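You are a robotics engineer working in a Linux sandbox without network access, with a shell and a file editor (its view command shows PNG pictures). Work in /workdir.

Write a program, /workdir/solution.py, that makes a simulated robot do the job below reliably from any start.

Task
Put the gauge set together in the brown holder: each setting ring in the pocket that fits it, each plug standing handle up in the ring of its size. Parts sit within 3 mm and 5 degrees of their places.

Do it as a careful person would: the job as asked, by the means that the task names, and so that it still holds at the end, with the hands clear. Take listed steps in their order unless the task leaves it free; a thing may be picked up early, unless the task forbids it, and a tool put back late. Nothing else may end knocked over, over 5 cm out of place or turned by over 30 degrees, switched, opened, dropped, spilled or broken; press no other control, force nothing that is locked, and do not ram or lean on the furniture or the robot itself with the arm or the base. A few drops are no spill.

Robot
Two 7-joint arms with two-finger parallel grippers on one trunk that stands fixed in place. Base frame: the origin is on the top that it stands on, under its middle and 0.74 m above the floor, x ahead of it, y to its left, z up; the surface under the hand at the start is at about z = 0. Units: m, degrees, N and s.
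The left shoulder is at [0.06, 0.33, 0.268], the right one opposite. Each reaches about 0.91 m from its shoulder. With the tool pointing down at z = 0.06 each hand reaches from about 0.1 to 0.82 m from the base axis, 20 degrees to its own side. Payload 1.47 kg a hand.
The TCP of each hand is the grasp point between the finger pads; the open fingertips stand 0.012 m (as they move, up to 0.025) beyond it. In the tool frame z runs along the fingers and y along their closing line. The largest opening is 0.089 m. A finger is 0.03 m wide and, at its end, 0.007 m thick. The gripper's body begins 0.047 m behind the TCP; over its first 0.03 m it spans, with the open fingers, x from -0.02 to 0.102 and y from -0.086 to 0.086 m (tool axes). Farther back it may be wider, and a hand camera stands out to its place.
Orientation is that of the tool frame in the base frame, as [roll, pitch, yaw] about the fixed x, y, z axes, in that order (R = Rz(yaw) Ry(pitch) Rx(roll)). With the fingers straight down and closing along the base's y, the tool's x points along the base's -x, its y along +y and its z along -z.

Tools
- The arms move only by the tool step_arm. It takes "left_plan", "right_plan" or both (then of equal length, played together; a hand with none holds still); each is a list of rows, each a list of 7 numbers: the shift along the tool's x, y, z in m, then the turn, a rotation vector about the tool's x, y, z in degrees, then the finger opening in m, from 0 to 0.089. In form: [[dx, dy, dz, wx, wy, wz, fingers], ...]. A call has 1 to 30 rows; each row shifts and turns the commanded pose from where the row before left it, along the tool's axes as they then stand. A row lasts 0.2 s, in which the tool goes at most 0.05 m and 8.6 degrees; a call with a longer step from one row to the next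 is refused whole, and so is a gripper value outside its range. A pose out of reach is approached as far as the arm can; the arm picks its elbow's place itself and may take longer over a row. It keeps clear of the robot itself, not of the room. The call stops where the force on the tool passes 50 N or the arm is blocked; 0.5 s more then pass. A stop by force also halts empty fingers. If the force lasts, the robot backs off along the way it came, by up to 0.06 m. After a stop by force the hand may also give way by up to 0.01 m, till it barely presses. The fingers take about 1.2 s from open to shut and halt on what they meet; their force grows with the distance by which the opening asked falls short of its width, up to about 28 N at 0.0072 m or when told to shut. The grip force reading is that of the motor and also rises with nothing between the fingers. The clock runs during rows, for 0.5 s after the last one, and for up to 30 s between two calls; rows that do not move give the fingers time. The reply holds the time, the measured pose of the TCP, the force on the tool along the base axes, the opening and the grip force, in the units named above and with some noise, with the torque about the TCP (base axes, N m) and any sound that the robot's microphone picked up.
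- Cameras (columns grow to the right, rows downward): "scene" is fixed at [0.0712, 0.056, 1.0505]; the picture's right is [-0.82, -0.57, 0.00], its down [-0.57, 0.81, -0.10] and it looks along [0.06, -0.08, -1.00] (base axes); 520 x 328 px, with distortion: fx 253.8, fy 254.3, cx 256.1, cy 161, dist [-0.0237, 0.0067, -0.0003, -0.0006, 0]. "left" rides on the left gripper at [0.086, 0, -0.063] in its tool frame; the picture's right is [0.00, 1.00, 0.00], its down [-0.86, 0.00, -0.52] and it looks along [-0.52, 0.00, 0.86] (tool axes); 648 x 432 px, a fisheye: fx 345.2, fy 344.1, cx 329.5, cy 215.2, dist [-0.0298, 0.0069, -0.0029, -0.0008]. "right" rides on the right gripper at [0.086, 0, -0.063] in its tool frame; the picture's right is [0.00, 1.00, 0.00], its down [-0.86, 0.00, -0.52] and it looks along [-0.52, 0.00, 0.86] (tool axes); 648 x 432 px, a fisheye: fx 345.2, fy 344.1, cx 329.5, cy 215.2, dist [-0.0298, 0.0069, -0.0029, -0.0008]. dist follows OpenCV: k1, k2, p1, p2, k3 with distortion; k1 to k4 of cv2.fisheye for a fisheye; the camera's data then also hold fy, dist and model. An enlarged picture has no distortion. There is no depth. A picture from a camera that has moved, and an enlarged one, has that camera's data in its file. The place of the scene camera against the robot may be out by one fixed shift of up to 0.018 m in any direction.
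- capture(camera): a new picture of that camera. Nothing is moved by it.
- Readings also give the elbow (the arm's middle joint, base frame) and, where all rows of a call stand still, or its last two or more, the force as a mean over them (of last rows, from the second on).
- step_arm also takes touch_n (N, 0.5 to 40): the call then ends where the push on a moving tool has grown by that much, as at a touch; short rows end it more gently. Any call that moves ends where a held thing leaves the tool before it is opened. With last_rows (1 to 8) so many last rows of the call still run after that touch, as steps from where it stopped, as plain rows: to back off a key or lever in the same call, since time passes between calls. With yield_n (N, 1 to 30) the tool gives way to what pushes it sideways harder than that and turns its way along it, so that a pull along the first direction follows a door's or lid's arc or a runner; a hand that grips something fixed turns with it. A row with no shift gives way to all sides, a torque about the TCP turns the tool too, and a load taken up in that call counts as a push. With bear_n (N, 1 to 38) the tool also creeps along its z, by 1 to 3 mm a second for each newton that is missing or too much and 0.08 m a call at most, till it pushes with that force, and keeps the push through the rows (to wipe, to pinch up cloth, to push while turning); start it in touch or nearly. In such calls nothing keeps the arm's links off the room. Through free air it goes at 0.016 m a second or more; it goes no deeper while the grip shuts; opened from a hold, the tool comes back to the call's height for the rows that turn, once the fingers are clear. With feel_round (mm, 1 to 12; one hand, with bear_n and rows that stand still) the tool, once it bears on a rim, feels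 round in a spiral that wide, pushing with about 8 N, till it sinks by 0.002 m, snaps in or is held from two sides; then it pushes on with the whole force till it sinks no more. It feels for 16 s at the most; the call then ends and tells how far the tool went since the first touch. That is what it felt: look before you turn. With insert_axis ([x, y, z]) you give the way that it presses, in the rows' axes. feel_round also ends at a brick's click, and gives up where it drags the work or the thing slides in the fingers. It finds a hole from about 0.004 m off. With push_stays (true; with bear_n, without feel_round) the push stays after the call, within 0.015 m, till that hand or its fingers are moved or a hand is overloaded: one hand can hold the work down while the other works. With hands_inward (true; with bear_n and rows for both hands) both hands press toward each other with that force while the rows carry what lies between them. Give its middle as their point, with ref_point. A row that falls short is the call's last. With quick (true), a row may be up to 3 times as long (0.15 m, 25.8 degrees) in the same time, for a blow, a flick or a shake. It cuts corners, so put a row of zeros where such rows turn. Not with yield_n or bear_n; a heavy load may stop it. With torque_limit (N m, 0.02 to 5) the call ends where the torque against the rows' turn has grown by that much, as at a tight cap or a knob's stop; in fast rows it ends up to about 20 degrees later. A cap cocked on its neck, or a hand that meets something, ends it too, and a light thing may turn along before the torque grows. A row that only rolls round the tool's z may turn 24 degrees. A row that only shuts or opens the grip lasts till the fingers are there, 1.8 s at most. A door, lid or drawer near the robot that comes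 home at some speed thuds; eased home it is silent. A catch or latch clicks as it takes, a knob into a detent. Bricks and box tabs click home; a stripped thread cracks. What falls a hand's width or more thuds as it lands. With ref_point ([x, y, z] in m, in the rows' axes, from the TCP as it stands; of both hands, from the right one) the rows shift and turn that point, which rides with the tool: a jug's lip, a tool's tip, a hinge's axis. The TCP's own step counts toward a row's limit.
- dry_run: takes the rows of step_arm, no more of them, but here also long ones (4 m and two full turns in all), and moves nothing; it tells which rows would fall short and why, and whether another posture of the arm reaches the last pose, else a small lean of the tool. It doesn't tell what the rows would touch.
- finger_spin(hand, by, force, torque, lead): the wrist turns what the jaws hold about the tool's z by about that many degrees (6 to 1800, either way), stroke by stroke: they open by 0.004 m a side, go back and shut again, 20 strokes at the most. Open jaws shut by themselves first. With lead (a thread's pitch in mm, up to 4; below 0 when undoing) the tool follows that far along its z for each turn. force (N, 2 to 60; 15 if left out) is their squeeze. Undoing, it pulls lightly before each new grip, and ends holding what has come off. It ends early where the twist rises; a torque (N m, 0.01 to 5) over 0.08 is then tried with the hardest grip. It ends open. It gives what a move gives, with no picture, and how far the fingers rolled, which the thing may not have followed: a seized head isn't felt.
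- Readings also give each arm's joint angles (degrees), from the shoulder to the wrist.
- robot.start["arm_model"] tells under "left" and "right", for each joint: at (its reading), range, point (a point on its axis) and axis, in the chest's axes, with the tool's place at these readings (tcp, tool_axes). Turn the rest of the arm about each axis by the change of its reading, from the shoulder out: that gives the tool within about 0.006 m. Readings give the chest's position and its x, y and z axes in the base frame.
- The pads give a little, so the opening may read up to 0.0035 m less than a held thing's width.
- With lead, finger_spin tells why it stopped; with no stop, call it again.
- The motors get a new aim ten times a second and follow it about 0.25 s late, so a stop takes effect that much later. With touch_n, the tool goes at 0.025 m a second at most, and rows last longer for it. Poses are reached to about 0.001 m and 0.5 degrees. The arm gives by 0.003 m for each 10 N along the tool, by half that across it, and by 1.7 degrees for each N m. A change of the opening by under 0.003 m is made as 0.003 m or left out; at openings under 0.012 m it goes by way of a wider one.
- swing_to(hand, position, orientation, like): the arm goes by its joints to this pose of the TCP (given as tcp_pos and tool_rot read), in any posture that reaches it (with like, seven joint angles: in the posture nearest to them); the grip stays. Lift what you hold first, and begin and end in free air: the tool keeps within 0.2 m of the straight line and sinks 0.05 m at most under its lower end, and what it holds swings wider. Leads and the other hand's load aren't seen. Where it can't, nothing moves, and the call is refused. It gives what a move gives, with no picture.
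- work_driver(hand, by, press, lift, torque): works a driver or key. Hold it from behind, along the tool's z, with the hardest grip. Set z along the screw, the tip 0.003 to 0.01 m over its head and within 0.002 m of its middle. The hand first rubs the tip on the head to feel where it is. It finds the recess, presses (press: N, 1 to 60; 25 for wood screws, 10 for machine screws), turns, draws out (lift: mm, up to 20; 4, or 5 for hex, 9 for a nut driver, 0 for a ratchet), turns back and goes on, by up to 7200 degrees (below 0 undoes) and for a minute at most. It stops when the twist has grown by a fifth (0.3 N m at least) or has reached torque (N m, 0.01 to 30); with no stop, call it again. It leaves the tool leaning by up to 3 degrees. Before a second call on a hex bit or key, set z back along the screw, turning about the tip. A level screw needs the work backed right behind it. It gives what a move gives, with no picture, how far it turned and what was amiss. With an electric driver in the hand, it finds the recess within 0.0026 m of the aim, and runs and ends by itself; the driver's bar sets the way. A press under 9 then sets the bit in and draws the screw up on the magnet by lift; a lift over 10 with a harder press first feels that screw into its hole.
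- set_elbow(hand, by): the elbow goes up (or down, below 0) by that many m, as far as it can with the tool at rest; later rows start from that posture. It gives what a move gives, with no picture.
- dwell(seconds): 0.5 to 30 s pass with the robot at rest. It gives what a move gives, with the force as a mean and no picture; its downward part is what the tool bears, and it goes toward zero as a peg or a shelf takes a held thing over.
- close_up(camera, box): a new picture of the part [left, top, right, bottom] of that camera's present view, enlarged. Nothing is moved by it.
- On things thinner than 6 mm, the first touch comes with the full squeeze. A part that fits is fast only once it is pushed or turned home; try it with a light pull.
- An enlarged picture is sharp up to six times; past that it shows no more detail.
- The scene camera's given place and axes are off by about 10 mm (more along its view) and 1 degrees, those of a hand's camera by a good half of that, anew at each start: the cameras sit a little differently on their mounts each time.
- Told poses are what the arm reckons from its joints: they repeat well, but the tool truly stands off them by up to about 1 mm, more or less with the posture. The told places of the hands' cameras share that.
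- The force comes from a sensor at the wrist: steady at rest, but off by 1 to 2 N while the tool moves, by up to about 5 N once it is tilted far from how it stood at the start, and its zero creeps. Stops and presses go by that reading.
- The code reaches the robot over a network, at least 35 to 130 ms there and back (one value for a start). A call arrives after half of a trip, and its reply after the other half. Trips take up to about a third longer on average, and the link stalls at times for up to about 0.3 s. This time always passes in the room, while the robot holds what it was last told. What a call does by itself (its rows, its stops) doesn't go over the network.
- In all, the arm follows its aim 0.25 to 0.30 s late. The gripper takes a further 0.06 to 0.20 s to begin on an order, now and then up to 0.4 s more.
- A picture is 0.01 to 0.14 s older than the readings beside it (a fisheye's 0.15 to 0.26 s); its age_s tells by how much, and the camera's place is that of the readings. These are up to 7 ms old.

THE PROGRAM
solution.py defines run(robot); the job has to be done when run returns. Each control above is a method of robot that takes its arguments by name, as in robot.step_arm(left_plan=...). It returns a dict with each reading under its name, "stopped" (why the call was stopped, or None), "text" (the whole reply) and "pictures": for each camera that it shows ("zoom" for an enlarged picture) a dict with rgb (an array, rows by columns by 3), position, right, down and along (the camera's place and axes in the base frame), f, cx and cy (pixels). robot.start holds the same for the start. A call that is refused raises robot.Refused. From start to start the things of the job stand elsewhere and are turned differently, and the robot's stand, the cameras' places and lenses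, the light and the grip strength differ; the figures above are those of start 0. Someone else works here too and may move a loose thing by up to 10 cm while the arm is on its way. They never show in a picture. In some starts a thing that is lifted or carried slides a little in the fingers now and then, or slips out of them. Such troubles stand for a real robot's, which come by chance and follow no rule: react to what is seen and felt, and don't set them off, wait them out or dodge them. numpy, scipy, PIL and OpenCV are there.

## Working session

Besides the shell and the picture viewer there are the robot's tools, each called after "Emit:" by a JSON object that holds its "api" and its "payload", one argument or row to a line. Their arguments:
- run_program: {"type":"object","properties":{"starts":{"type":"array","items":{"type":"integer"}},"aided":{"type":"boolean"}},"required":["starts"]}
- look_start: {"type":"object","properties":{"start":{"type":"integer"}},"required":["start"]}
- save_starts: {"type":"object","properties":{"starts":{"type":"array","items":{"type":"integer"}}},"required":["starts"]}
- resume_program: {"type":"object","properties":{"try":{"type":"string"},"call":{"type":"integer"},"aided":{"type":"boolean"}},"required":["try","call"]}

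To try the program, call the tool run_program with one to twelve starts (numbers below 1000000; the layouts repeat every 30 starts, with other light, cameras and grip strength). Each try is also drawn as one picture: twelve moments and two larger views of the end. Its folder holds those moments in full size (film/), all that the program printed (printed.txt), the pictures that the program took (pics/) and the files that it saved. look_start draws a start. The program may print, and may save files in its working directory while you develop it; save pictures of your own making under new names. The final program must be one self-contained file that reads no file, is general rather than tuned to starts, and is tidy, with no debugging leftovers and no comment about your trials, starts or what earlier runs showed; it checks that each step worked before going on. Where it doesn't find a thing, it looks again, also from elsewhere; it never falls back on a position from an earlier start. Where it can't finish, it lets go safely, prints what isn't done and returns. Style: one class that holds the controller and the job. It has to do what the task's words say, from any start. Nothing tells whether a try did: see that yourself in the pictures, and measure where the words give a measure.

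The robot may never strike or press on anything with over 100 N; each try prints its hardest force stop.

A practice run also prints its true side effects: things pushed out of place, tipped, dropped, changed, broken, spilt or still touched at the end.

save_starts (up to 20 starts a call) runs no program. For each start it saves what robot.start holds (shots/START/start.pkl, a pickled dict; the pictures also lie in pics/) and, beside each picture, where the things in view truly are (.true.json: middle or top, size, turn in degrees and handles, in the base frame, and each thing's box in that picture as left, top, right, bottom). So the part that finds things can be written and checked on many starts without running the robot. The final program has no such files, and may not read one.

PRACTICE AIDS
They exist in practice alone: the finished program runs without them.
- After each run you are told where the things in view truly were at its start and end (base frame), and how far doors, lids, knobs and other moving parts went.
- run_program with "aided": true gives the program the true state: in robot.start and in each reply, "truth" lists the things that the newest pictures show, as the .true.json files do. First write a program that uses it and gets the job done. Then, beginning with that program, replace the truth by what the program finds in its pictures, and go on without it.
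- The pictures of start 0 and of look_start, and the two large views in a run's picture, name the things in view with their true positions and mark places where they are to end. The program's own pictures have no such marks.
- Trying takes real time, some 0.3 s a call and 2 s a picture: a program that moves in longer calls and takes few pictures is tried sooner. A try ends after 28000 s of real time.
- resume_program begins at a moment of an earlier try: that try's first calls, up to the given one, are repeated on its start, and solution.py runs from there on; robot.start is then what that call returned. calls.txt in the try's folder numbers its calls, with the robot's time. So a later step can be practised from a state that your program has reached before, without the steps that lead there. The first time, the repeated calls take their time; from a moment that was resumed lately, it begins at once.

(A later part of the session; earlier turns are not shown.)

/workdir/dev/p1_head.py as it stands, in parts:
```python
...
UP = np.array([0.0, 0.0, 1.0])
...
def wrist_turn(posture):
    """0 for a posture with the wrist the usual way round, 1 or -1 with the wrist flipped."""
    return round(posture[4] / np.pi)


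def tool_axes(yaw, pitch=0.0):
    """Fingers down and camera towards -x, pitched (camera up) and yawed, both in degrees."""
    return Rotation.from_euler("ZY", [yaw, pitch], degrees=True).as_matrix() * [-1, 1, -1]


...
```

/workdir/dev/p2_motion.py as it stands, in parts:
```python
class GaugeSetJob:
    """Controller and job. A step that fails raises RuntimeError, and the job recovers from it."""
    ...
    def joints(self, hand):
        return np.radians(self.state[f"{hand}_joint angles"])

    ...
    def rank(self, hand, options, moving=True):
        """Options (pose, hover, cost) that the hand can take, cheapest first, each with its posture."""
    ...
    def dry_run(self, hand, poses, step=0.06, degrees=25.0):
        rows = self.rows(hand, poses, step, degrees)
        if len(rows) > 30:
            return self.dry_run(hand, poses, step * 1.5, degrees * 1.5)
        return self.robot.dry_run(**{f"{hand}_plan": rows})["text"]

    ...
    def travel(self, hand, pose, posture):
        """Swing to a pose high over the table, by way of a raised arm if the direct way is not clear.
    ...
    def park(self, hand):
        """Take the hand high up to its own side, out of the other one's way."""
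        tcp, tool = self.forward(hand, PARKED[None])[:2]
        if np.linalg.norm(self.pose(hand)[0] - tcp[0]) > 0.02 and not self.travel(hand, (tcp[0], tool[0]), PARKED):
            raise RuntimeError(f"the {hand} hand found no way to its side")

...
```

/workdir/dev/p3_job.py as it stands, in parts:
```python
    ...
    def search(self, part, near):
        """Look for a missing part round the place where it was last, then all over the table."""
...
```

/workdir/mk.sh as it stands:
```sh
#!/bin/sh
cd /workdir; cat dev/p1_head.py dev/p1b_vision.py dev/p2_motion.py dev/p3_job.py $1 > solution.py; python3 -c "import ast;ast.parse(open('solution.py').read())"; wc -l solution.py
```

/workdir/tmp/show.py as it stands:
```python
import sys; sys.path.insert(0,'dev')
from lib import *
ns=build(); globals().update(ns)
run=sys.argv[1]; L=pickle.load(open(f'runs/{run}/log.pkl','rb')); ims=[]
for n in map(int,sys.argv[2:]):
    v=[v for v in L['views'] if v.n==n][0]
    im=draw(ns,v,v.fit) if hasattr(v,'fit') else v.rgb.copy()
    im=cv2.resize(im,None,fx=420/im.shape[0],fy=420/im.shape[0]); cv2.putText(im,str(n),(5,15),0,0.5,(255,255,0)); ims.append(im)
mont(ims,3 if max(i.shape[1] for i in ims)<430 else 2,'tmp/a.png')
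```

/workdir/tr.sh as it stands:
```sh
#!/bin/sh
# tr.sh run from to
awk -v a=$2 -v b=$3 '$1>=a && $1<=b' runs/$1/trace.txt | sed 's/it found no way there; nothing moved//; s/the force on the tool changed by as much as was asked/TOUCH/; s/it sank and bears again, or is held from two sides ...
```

View /workdir/tmp/a.png

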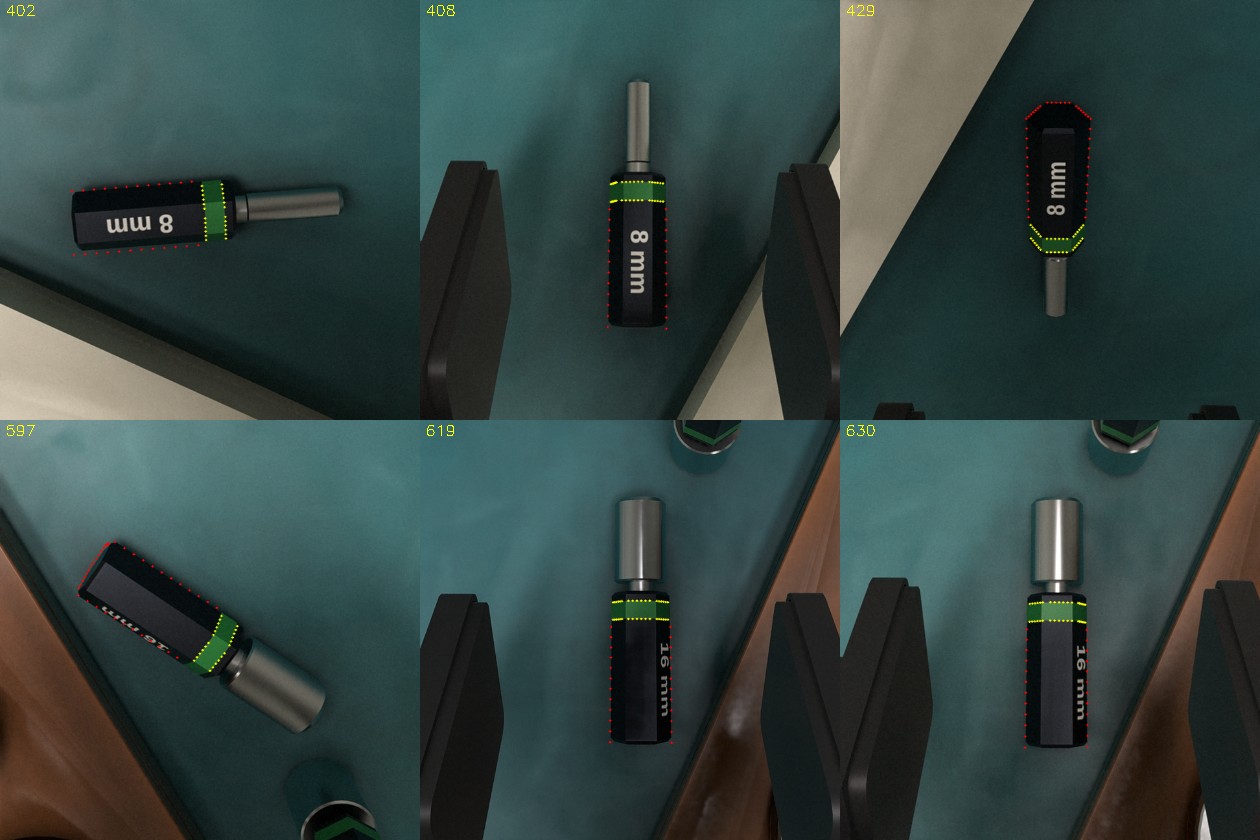

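```bash
cd /workdir; n=$(grep "assemble the 8 mm plug" runs/015_start7/trace.txt | head -1 | awk '{print $1}'); ./tr.sh 015_start7 $n 2000 170 | grep -v "evidence\|recover\|sight_seat\|REFUSED\|step_arm\|measure\|sits" | awk '/inspect/{c++; if(c<=4) print; else k++; next} {if(k) print "   ... " k " more inspects"; k=0; c=0; print}' | head -80
```

```text
319  393.4  assemble the 8 mm plug
329  404.9    pick -> right cost 0.7 direct True q [ -26.  -11.    0.  158.    0.   33. -102.] w 0.0141 grip [-0.2, 0.9, 64.3]
333  409.7    carry -> True q [  -4.  -30.   19.  155.   12.   54. -100.]
336  413.6    TEST DROP 1 [351.4, -253.6, 158.6]
336  413.6    !! test drop
337  415.5  assemble the 8 mm plug
337  415.5    search [ 0.35060151 -0.24716597  0.09457125]
342  420.3      inspect plug 1.64 [357.8, -283.7, 12.0] [ 0.3 -1.   0. ]
359  440.2    pick -> right cost 28.4 direct True q [ -47.   15.   30.  144.   35.   56. -153.] w 0.016 grip [30.8, -0.0, 56.1]
367  451.1    carry -> True q [ 37.  -4.  42. 139. -42.  68. -46.]
381  487.2    insert -> foot 13.8
386  492.5  assemble the 12 mm plug
397  507.1    pick -> right cost 0.8 direct True q [ -39.   -5.   -3.  152.   -0.   33. -117.] w 0.0144 grip [0.1, 0.1, 64.1]
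401  511.9    carry -> True q [ -16.  -35.   16.  159.   11.   55. -114.]
404  516.1    TEST DROP 1 [340.2, -329.7, 159.0]
404  516.1    !! test drop
405  517.7  assemble the 12 mm plug
405  517.7    search [ 0.34263761 -0.33800147  0.09548775]
410  522.5      inspect plug 0.92 [528.4, -329.5, 12.0] [-1.   0.3  0. ]
415  526.8      inspect plug 0.88 [328.3, -154.9, 12.0] [-0.5 -0.9  0. ]
422  532.5      inspect plug 1.66 [361.8, -278.3, 12.0] [0. 1. 0.]
446  553.9      inspect plug 1.25 [355.7, -316.0, 12.0] [-0.3 -1.   0. ]
   ... 12 more inspects
590  684.3    pick -> left cost 7.9 direct True q [  44.   45.   23.   98.   90.    8. -122.] w 0.0166 grip [31.0, -0.1, 57.2]
599  697.9    carry -> True q [ 74.  39.   0.  77. -20. 103. -27.]
613  746.7    insert -> foot 11.1
618  752.2  assemble the 16 mm plug
631  768.0    pick -> right cost 0.5 direct True q [-17. -12.  -1. 160.   0.  33.  26.] w 0.0147 grip [0.3, 0.2, 64.6]
635  773.2    carry -> True q [ 21. -39.  19. 160.  14.  58.  13.]
638  777.3    TEST DROP 2 [266.4, -157.7, 159.8]
638  777.3    !! test drop
639  779.2  assemble the 16 mm plug
639  779.2    search [ 0.25828835 -0.15987409  0.09578734]
644  784.0      inspect plug 1.47 [190.9, -200.2, 12.0] [-0. -1.  0.]
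666  809.5      inspect plug 1.08 [200.8, -166.4, 12.0] [0.5 0.9 0. ]
690  834.9      inspect plug 1.03 [536.4, -327.5, 12.0] [-0.7  0.7  0. ]
697  841.8      inspect plug 0.98 [265.0, -216.0, 54.0] [0. 0. 1.]
   ... 11 more inspects
816  953.1    pick -> left cost 16.0 direct True q [ 71.  32.   7. 108.  -7.  42. -24.] w 0.0173 grip [-53.9, 0.3, 21.6]
824  965.8    carry -> True q [  27.   57.   19.   77.   50.  105. -134.]
838  988.9    insert -> foot 15.6
843  994.1  assemble the 20 mm plug
854 1009.3    pick -> right cost 0.8 direct True q [  9.  17. -10. 126.   4.  38.  -2.] w 0.0157 grip [0.3, 0.5, 64.6]
858 1014.5    carry -> True q [ 23. -41.   5. 163.   4.  58.  10.]
861 1018.6    TEST DROP 2 [283.4, -210.7, 159.6]
861 1018.6    !! test drop
862 1020.5  assemble the 20 mm plug
862 1020.5    search [ 0.28239246 -0.21157431  0.09501833]
867 1025.2      inspect plug 0.82 [281.4, -277.5, 54.0] [0. 0. 1.]
872 1029.7      inspect plug 1.22 [221.0, -206.8, 12.0] [-1.  -0.3  0. ]
879 1037.4      inspect plug 1.59 [283.6, -213.2, 12.0] [-0.7 -0.7  0. ]
894 1052.7      inspect plug 1.75 [305.4, -234.8, 54.0] [0. 0. 1.]
   ... 55 more inspects
1592 1682.9    pick -> right cost 0.4 direct True q [ 27. -32.   1. 170.   1.  42. -60.] w 0.0157 grip [-0.1, -0.1, 65.2]
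1596 1686.1    carry -> True q [ 28. -45.  -0. 165.  -0.  59. -62.]
1602 1710.1    insert -> foot 13.1
1607 1715.6  assemble the 25 mm plug
1618 1730.2    pick -> right cost 1.6 direct True q [  8.  22.   4. 117.  -2.  41. -77.] w 0.016 grip [0.3, 0.2, 64.4]
1621 1733.7  assemble the 25 mm plug
1621 1733.7    search [ 0.56489064 -0.21858245  0.08887605]
1626 1738.0      inspect plug 0.96 [261.3, -222.6, 12.0] [1. 0. 0.]
1632 1742.6      inspect plug 0.93 [322.9, -24.9, 12.0] [-0.3 -1.   0. ]
1639 1750.4      inspect plug 0.91 [323.3, -53.4, 12.0] [-0.3 -1.   0. ]
1646 1755.6      inspect plug 0.90 [324.4, -87.7, 12.0] [-0.3 -1.   0. ]
   ... 4 more inspects
1702 1804.5    pick -> right cost 1.5 direct True q [  9.  22.   3. 117.  -2.  41. -78.] w 0.016 grip [0.2, -0.2, 65.7]
1706 1809.8    carry -> True q [  8. -52.   2. 168.   2.  64. -67.]
1711 1817.1    insert -> foot 13.0
1716 1822.2  final_check 
1734 1840.5  real 1820.5712959766388 cpu 149.729314469
```

```bash
cd /workdir; f() { ./tr.sh 015_start7 $1 $2 150 | grep -v "REFUSED" | awk '/evidence/{e=e" "$5; if($4==4){print "      ev",e; e=""}; next} /measure plug/{m=m" "$5; if($4=="plug2") l=$0; if($4=="plug4"){print l; print "      q",m; m=""}; next} {print}'; }; f 422 446; f 644 690; f 879 925; python3 tmp/show.py 015_start7 410 $(grep "measure plug2" runs/015_start7/trace.txt | awk '($1>422&&$1<447)||($1>644&&$1<667)||($1>879&&$1<915){print $1}' | uniq | head -8)
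```

```text
422  532.5      inspect plug 1.66 [361.8, -278.3, 12.0] [0. 1. 0.]
430  538.0        measure plug2 q0.82 sh[0.83 1.  ] at [364.8, -336.0, 6.2] tilt 90.4 err [-1.5, -1.0, -1.0] true tilt 90
      q  q0.82 q0.83 q0.82 q0.83 q0.84
      ev  0.3 0.3 0.01 0.01 0.0
438  544.8        measure plug2 q0.93 sh[0.98 1.  ] at [365.4, -335.2, 5.8] tilt 89.9 err [-0.9, -0.2, -1.2] true tilt 90
      q  q0.85 q0.92 q0.93 q0.89 q0.83
      ev  0.19 0.15 0.02 0.0 0.0
446  553.9        measure plug2 q0.95 sh[0.96 1.  ] at [365.7, -334.6, 12.1] tilt 90.3 err [-0.8, 0.4, 4.9] true tilt 90
      q  q0.96 q0.96 q0.95 q0.82 q0.94
      ev  0.39 0.25 0.0 0.01 0.01
446  553.9      inspect plug 1.25 [355.7, -316.0, 12.0] [-0.3 -1.   0. ]
644  784.0      inspect plug 1.47 [190.9, -200.2, 12.0] [-0. -1.  0.]
650  790.0        measure plug2 q0.91 sh[0.92 1.  ] at [196.4, -149.1, 9.8] tilt 90.5 err [-1.8, 0.4, 1.4] true tilt 90
      q  q0.92 q0.92 q0.91 q0.92 q0.91
      ev  0.05 0.03 0.1 0.01 0.0
658  800.7        measure plug2 q0.90 sh[0.98 1.  ] at [196.0, -148.9, 8.4] tilt 91.0 err [-2.2, 0.6, -0.2] true tilt 90
      q  q0.74 q0.82 q0.90 q0.90 q0.88
      ev  0.21 0.19 0.29 0.02 0.0
666  809.5        measure plug2 q0.95 sh[0.92 1.  ] at [196.5, -148.9, 12.7] tilt 90.7 err [-1.6, 0.6, 4.3] true tilt 90
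      q  q0.93 q0.94 q0.95 q0.93 q0.93
      ev  0.11 0.13 0.14 0.02 0.0
666  809.5      inspect plug 1.08 [200.8, -166.4, 12.0] [0.5 0.9 0. ]
674  818.1        measure plug2 q0.91 sh[0.92 1.  ] at [196.1, -149.4, 9.8] tilt 90.8 err [-2.2, 0.1, 1.4] true tilt 90
      q  q0.92 q0.92 q0.91 q0.91 q0.89
      ev  0.21 0.04 0.24 0.0 0.0
682  828.5        measure plug2 q0.95 sh[0.92 1.  ] at [195.5, -149.1, 12.6] tilt 90.5 err [-2.6, 0.4, 4.3] true tilt 90
      q  q0.93 q0.94 q0.95 q0.93 q0.93
      ev  0.04 0.03 0.09 0.0 0.0
690  834.9        measure plug2 q0.90 sh[0.93 1.  ] at [195.6, -149.3, 11.3] tilt 91.0 err [-2.5, 0.2, 2.7] true tilt 90
      q  q0.78 q0.87 q0.90 q0.87 q0.85
      ev  0.18 0.06 0.2 0.03 0.0
690  834.9      inspect plug 1.03 [536.4, -327.5, 12.0] [-0.7  0.7  0. ]
879 1037.4      inspect plug 1.59 [283.6, -213.2, 12.0] [-0.7 -0.7  0. ]
887 1042.9        measure plug2 q0.55 sh[0.57 1.  ] at [277.9, -204.9, 10.5] tilt 0.0 err [-4.1, 6.1, -19.5] true tilt 0
      q  q0.40 q0.59 q0.55 q0.61 q0.63
      ev  0.01 0.06 0.13 1.15 0.1
894 1052.7      inspect plug 1.75 [305.4, -234.8, 54.0] [0. 0. 1.]
902 1058.3        measure plug2 q0.49 sh[0.52 0.54] at [272.7, -237.0, 4.8] tilt 0.0 err [-9.3, -26.0, -25.2] true tilt 0
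      q  q0.49 q0.49 q0.49 q0.47 q0.47
      ev  0.07 0.06 0.05 0.07 0.26
909 1066.8      inspect plug 1.78 [298.1, -176.4, 54.0] [0. 0. 1.]
917 1074.4        measure plug2 q0.16 sh[0.21 0.25] at [242.8, -122.0, 7.9] tilt 83.0 err [-6.7, 7.5, -34.8] true tilt 0
      q  q0.20 q0.20 q0.16 q0.16 q0.17
      ev  0.0 0.0 0.0 0.0 0.01
917 1074.4      inspect plug 1.74 [272.6, -237.1, 54.0] [0. 0. 1.]
925 1080.9        measure plug2 q0.47 sh[0.6  0.33] at [268.8, -229.5, 8.9] tilt 0.0 err [-13.2, -18.5, -21.1] true tilt 0
      q  q0.53 q0.51 q0.47 q0.48 q0.49
      ev  0.02 0.05 0.05 0.08 0.1
```

View /workdir/tmp/a.png

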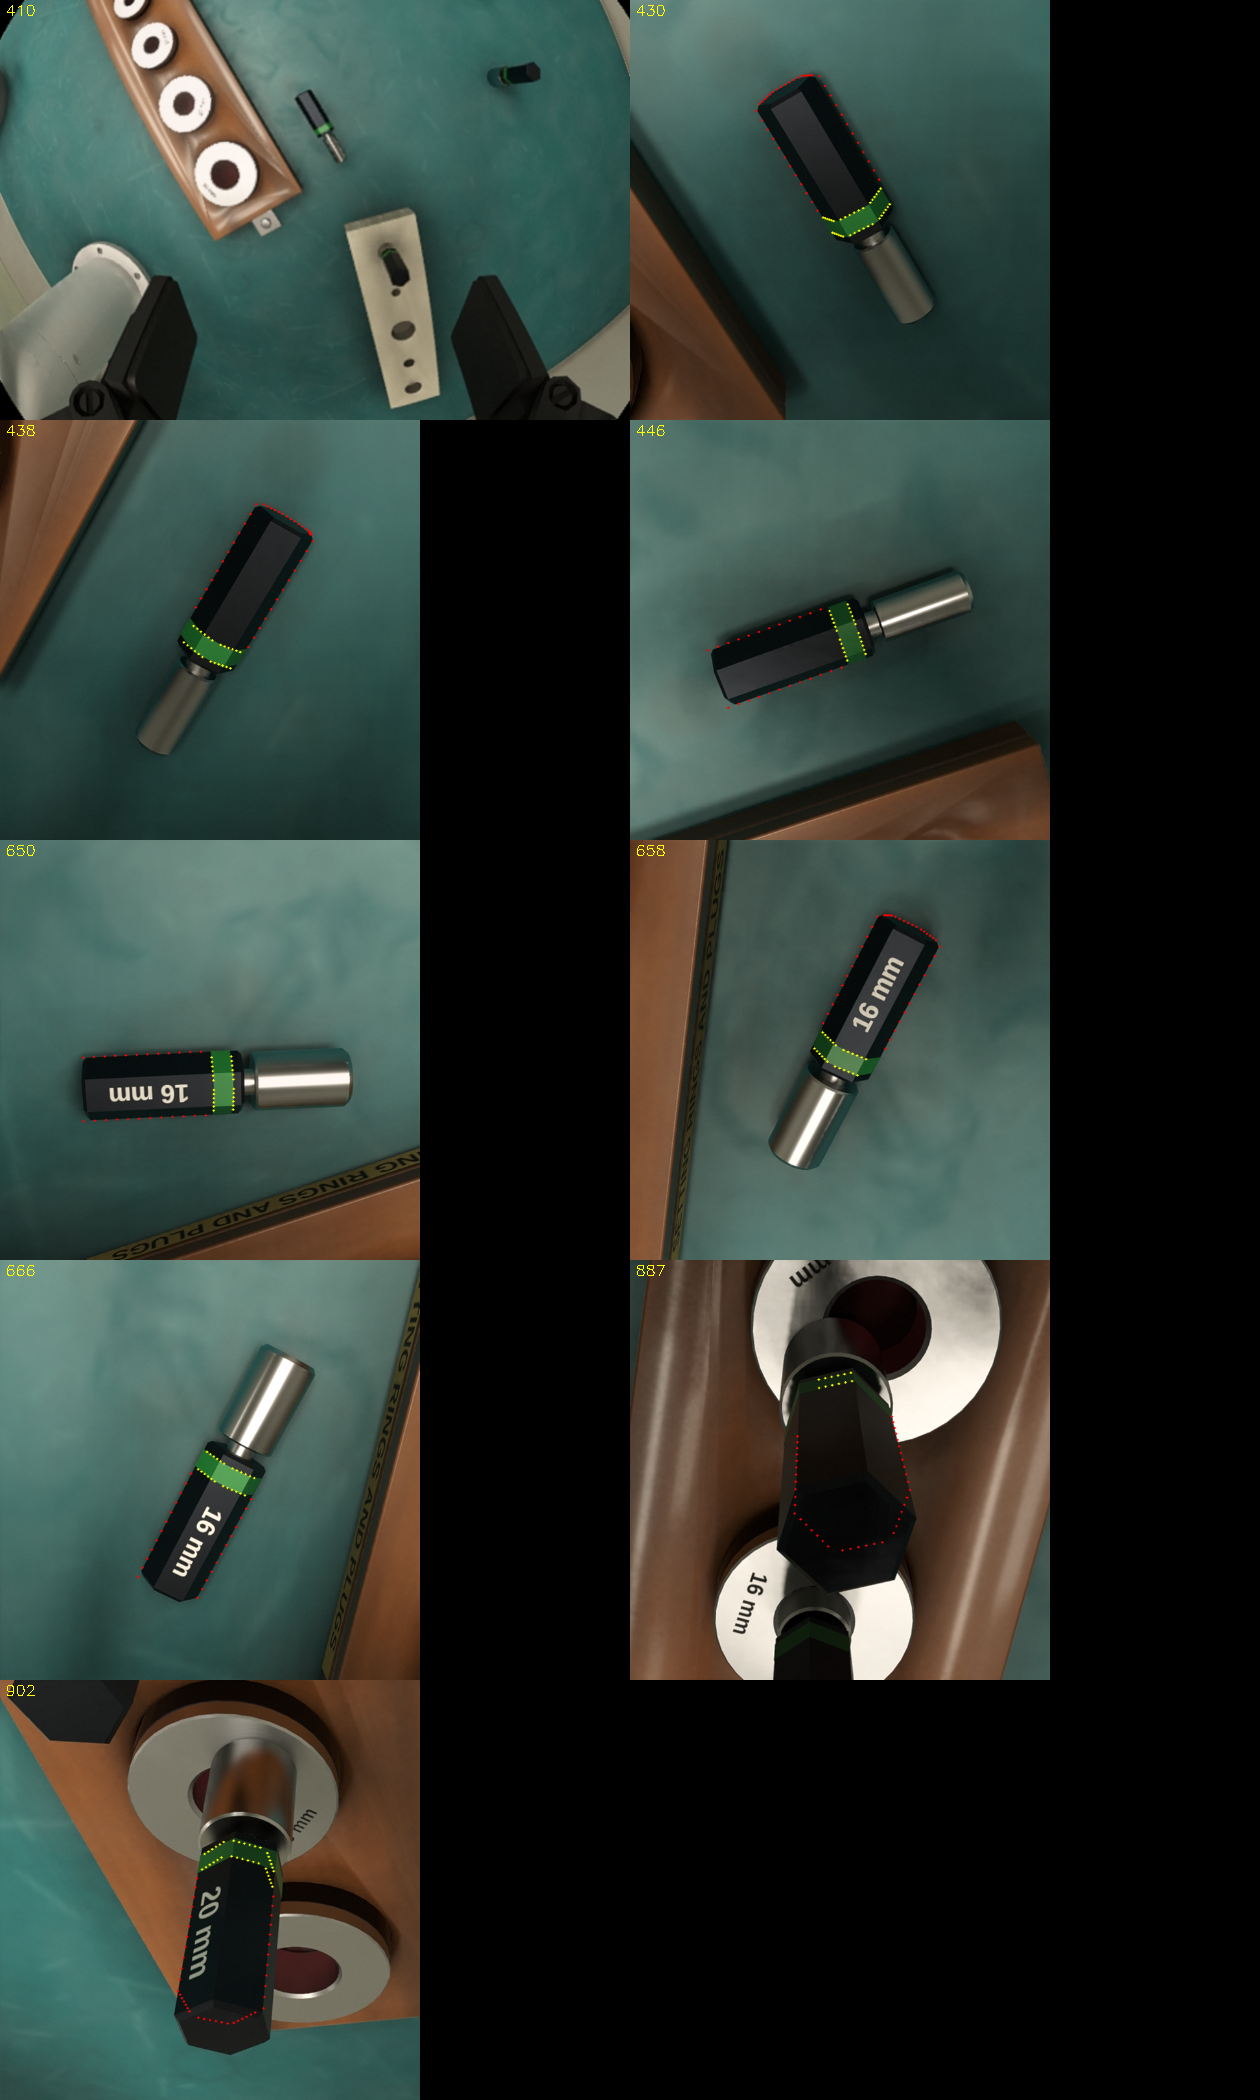

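```bash
cd /workdir; cat > dev/probe2.py <<'E'

import re,pickle
def run(robot):
    j=GaugeSetJob(robot); j.terrain[:]=0
    D=[]; hand='left'; sh=np.array([0.06,0.33,0])
    j.park('right')
    for flip in (1,0):
      for ang in (-85,-45,0):
        d=np.array([np.cos(np.radians(ang)),np.sin(np.radians(ang)),0])
        for yaw in range(0,360,45):
          for pitch in (0,-15):
            ax=tool_axes(yaw+ang,pitch); pos=sh+0.22*d+0.17*UP
            opts=[o for o in j.rank(hand,[Record(pose=(pos,ax),hover=pos,cost=0)]) if abs(wrist_turn(o.posture))==flip]
            if not opts: print('none',ang,yaw,flip); continue
            if not j.travel(hand,(pos,ax),opts[0].posture): print('no visit',ang,yaw,pitch,flip,np.round(np.degrees(opts[0].posture))); continue
            for z in (0.03,0.08,0.125,0.17):
                    rs=np.arange(0.21,0.04,-0.01)
                    poses=[(sh+0.22*d+z*UP,ax)]+[(sh+r*d+z*UP,ax) for r in rs]
                    rows=j.rows(hand,poses,step=10,degrees=300)
                    tx=robot.dry_run(**{hand+'_plan':rows})['text']
                    m=re.search(r'\(row (\d+): ([^;]*);',tx)
                    if m: D.append(dict(hand=hand,q=j.joints(hand),ax=ax,pos=poses[int(m[1])-1][0]+0.005*d,row=int(m[1]),why=m[2],yaw=yaw,pitch=pitch,flip=flip,z=z,ang=ang))
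    pickle.dump(D,open('D.pkl','wb'))
E
./mk.sh dev/probe2.py; ./tr.sh 014_start15 283 310 200 | grep -v REFUSED
```

```text
1450 solution.py
291  342.5    measure ring2 q0.72 sh[1.   0.96] at [57.8, 212.1, 0.1] tilt 0.0 err [-0.2, -0.9, 0.1] true tilt 0
293  347.8    step_arm left {'touch_n': 4} [56.1, 205.7, 35.1] F [0.1, 0.3, 0.0] w 0.066  [] 
294  347.8    measure ring2 q0.69 sh[0.69 1.  ] at [58.2, 213.9, 0.1] tilt 0.0 err [0.2, 0.9, 0.1] true tilt 0
296  351.2    pick -> left cost 31.3 direct True q [132. -57. -61. 181. -54.  70.  25.] w 0.0436 grip [1.8, 0.1, 35.9]
300  355.9    carry -> True q [143. -42. -79. 137. -36.  74.  45.]
301  355.9    measure_grip -> [firm 0.78 0.84] ring2 q0.78 sh[0.81 1.  ] at [224.6, 46.2, 96.3] tilt 0.2 err [-1.4, 0.2, 0.3] true tilt 0 grip [1.8, 0.4, 35.2] axis [-14.8  -0. ]
301  355.9    sight_seat -> [-0.2, 0.4, 0.0]
303  357.7    measure_grip -> [firm 0.90 0.92] ring2 q0.90 sh[0.96 1.  ] at [223.8, 47.3, 30.4] tilt 0.2 err [-1.1, 0.3, 0.4] true tilt 0 grip [2.4, 0.2, 35.2] axis [-14.9  -0. ]
305  361.0    step_arm left {'touch_n': 3} [228.7, 42.9, 53.7] F [0.4, 0.0, -2.4] w 0.0436  8 (left hand): TOUCH [] 
306  363.5    step_arm left {'feel_round': 4} [228.4, 43.6, 47.5] F [0.3, 0.1, -1.9] w 0.0436  5 (left hand): SANK [] 
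306  363.5    insert -> foot 12.9
```

Emit:
{"api": "run_program", "payload": {
  "starts": [0]
}}

```text
start 0: the program ran to its end; ended at 282 s after 486 calls; force stops 0; side effects: none; picture: runs/016_start0/film.png
truly, at the start (base frame, m): setting ring middle [0.178, 0.18, 0.009], turned -34.0 degrees; setting plug middle [0.332, -0.352, 0.043], turned -93.0 degrees; setting ring middle [0.383, -0.063, 0.009], turned 128.0 degrees; setting plug middle [0.327, -0.452, 0.043], turned -93.0 degrees; setting ring middle [0.364, -0.143, 0.009], turned -72.0 degrees; setting plug middle [0.334, -0.306, 0.043], turned -93.0 degrees; setting ring middle [0.055, 0.094, 0.009], turned 157.0 degrees; setting plug middle [0.405, -0.465, 0.035], turned 140.0 degrees; setting ring middle [0.321, 0.138, 0.009], turned -155.0 degrees; setting plug middle [0.494, -0.351, 0.035], turned -18.0 degrees; inner link middle [0.34, 0.4, 0.015], turned -94.0 degrees; inner link middle [0.41, 0.46, 0.015], turned -88.0 degrees; outer plate middle [0.265, 0.399, 0.022], turned -90.0 degrees; stock tub middle [0.55, 0.025, 0.03], turned -87.0 degrees; outer plate middle [0.205, 0.399, 0.022], turned -90.0 degrees; inner link middle [0.34, 0.52, 0.015], turned -87.0 degrees
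truly, at the end (base frame, m): setting ring middle [0.178, 0.18, 0.009], turned -34.0 degrees; setting plug middle [0.332, -0.352, 0.043], turned -93.0 degrees; setting ring middle [0.383, -0.063, 0.009], turned 128.0 degrees; setting plug middle [0.327, -0.452, 0.043], turned -93.0 degrees; setting ring middle [0.364, -0.143, 0.009], turned -72.0 degrees; setting plug middle [0.334, -0.306, 0.043], turned -93.0 degrees; setting ring middle [0.055, 0.094, 0.009], turned 157.0 degrees; setting plug middle [0.405, -0.465, 0.035], turned 140.0 degrees; setting ring middle [0.321, 0.138, 0.009], turned -155.0 degrees; setting plug middle [0.494, -0.351, 0.035], turned -18.0 degrees; outer plate middle [0.265, 0.399, 0.022], turned -90.0 degrees; inner link middle [0.34, 0.4, 0.015], turned -94.0 degrees; outer plate middle [0.205, 0.399, 0.022], turned -90.0 degrees; plate rest middle [0.235, 0.455, 0.01], turned -90.0 degrees; outer plate middle [0.265, 0.511, 0.022], turned -90.0 degrees; inner link middle [0.41, 0.46, 0.015], turned -88.0 degrees
no visit -85 0 0 1 [  22.  -26.   48.  144. -157.  -56.  -31.]
no visit -45 0 0 1 [ -18.  -26.   48.  144. -157.  -56.  -31.]
no visit 0 0 0 1 [ -63.  -26.   48.  144. -157.  -56.  -31.]
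```

```bash
cd /workdir && ls && ls dev tmp runs && cat mk.sh && wc -l dev/*.py
```

```text
dev
mk.sh
pics
runs
shots
solution.py
start0
tmp
tr.sh
dev:
base.py
collect.py
drop.py
ed.py
kin0.py
lib.py
p1_head.py
p1b_vision.py
p2_motion.py
p3_job.py
probe1.py
probe2.py
trace.py
vis0.py

runs:
002_start1
004_start0
005_start0
006_start0
007_start0
008_start15
008_start27
009_start1
009_start10
009_start11
009_start15
009_start20
009_start21
009_start22
009_start26
009_start27
009_start3
009_start4
009_start6
010_start0
010_start2
011_start2
011_start23
011_start26
011_start27
011_start4
011_start6
012_start0
013_start0
014_start15
014_start2
014_start25
014_start26
015_start12
015_start7
016_start0

tmp:
D.pkl
V.pkl
a.png
b.png
cat.py
iks.pkl
lay.py
m0.png
m12.png
m16.png
m4.png
m8.png
mont.py
mount0.npy
show.py
t1.py
t10.py
t11.py
t12.py
t13.py
t14.py
t15.py
t16.py
t17.py
t18.py
t19.py
t2.py
t20.py
t21.py
t22.py
t23.py
t24.py
t25.py
t26.py
t27.py
t28.py
t29.py
t3.py
t4.py
t5.py
t6.py
t7.py
t8.py
t9.py
#!/bin/sh
cd /workdir; cat dev/p1_head.py dev/p1b_vision.py dev/p2_motion.py dev/p3_job.py $1 > solution.py; python3 -c "import ast;ast.parse(open('solution.py').read())"; wc -l solution.py
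   38 dev/base.py
   50 dev/collect.py
   19 dev/drop.py
    9 dev/ed.py
   44 dev/kin0.py
   24 dev/lib.py
  191 dev/p1_head.py
  247 dev/p1b_vision.py
  493 dev/p2_motion.py
  496 dev/p3_job.py
   28 dev/probe1.py
   23 dev/probe2.py
   84 dev/trace.py
   45 dev/vis0.py
 1791 total
```

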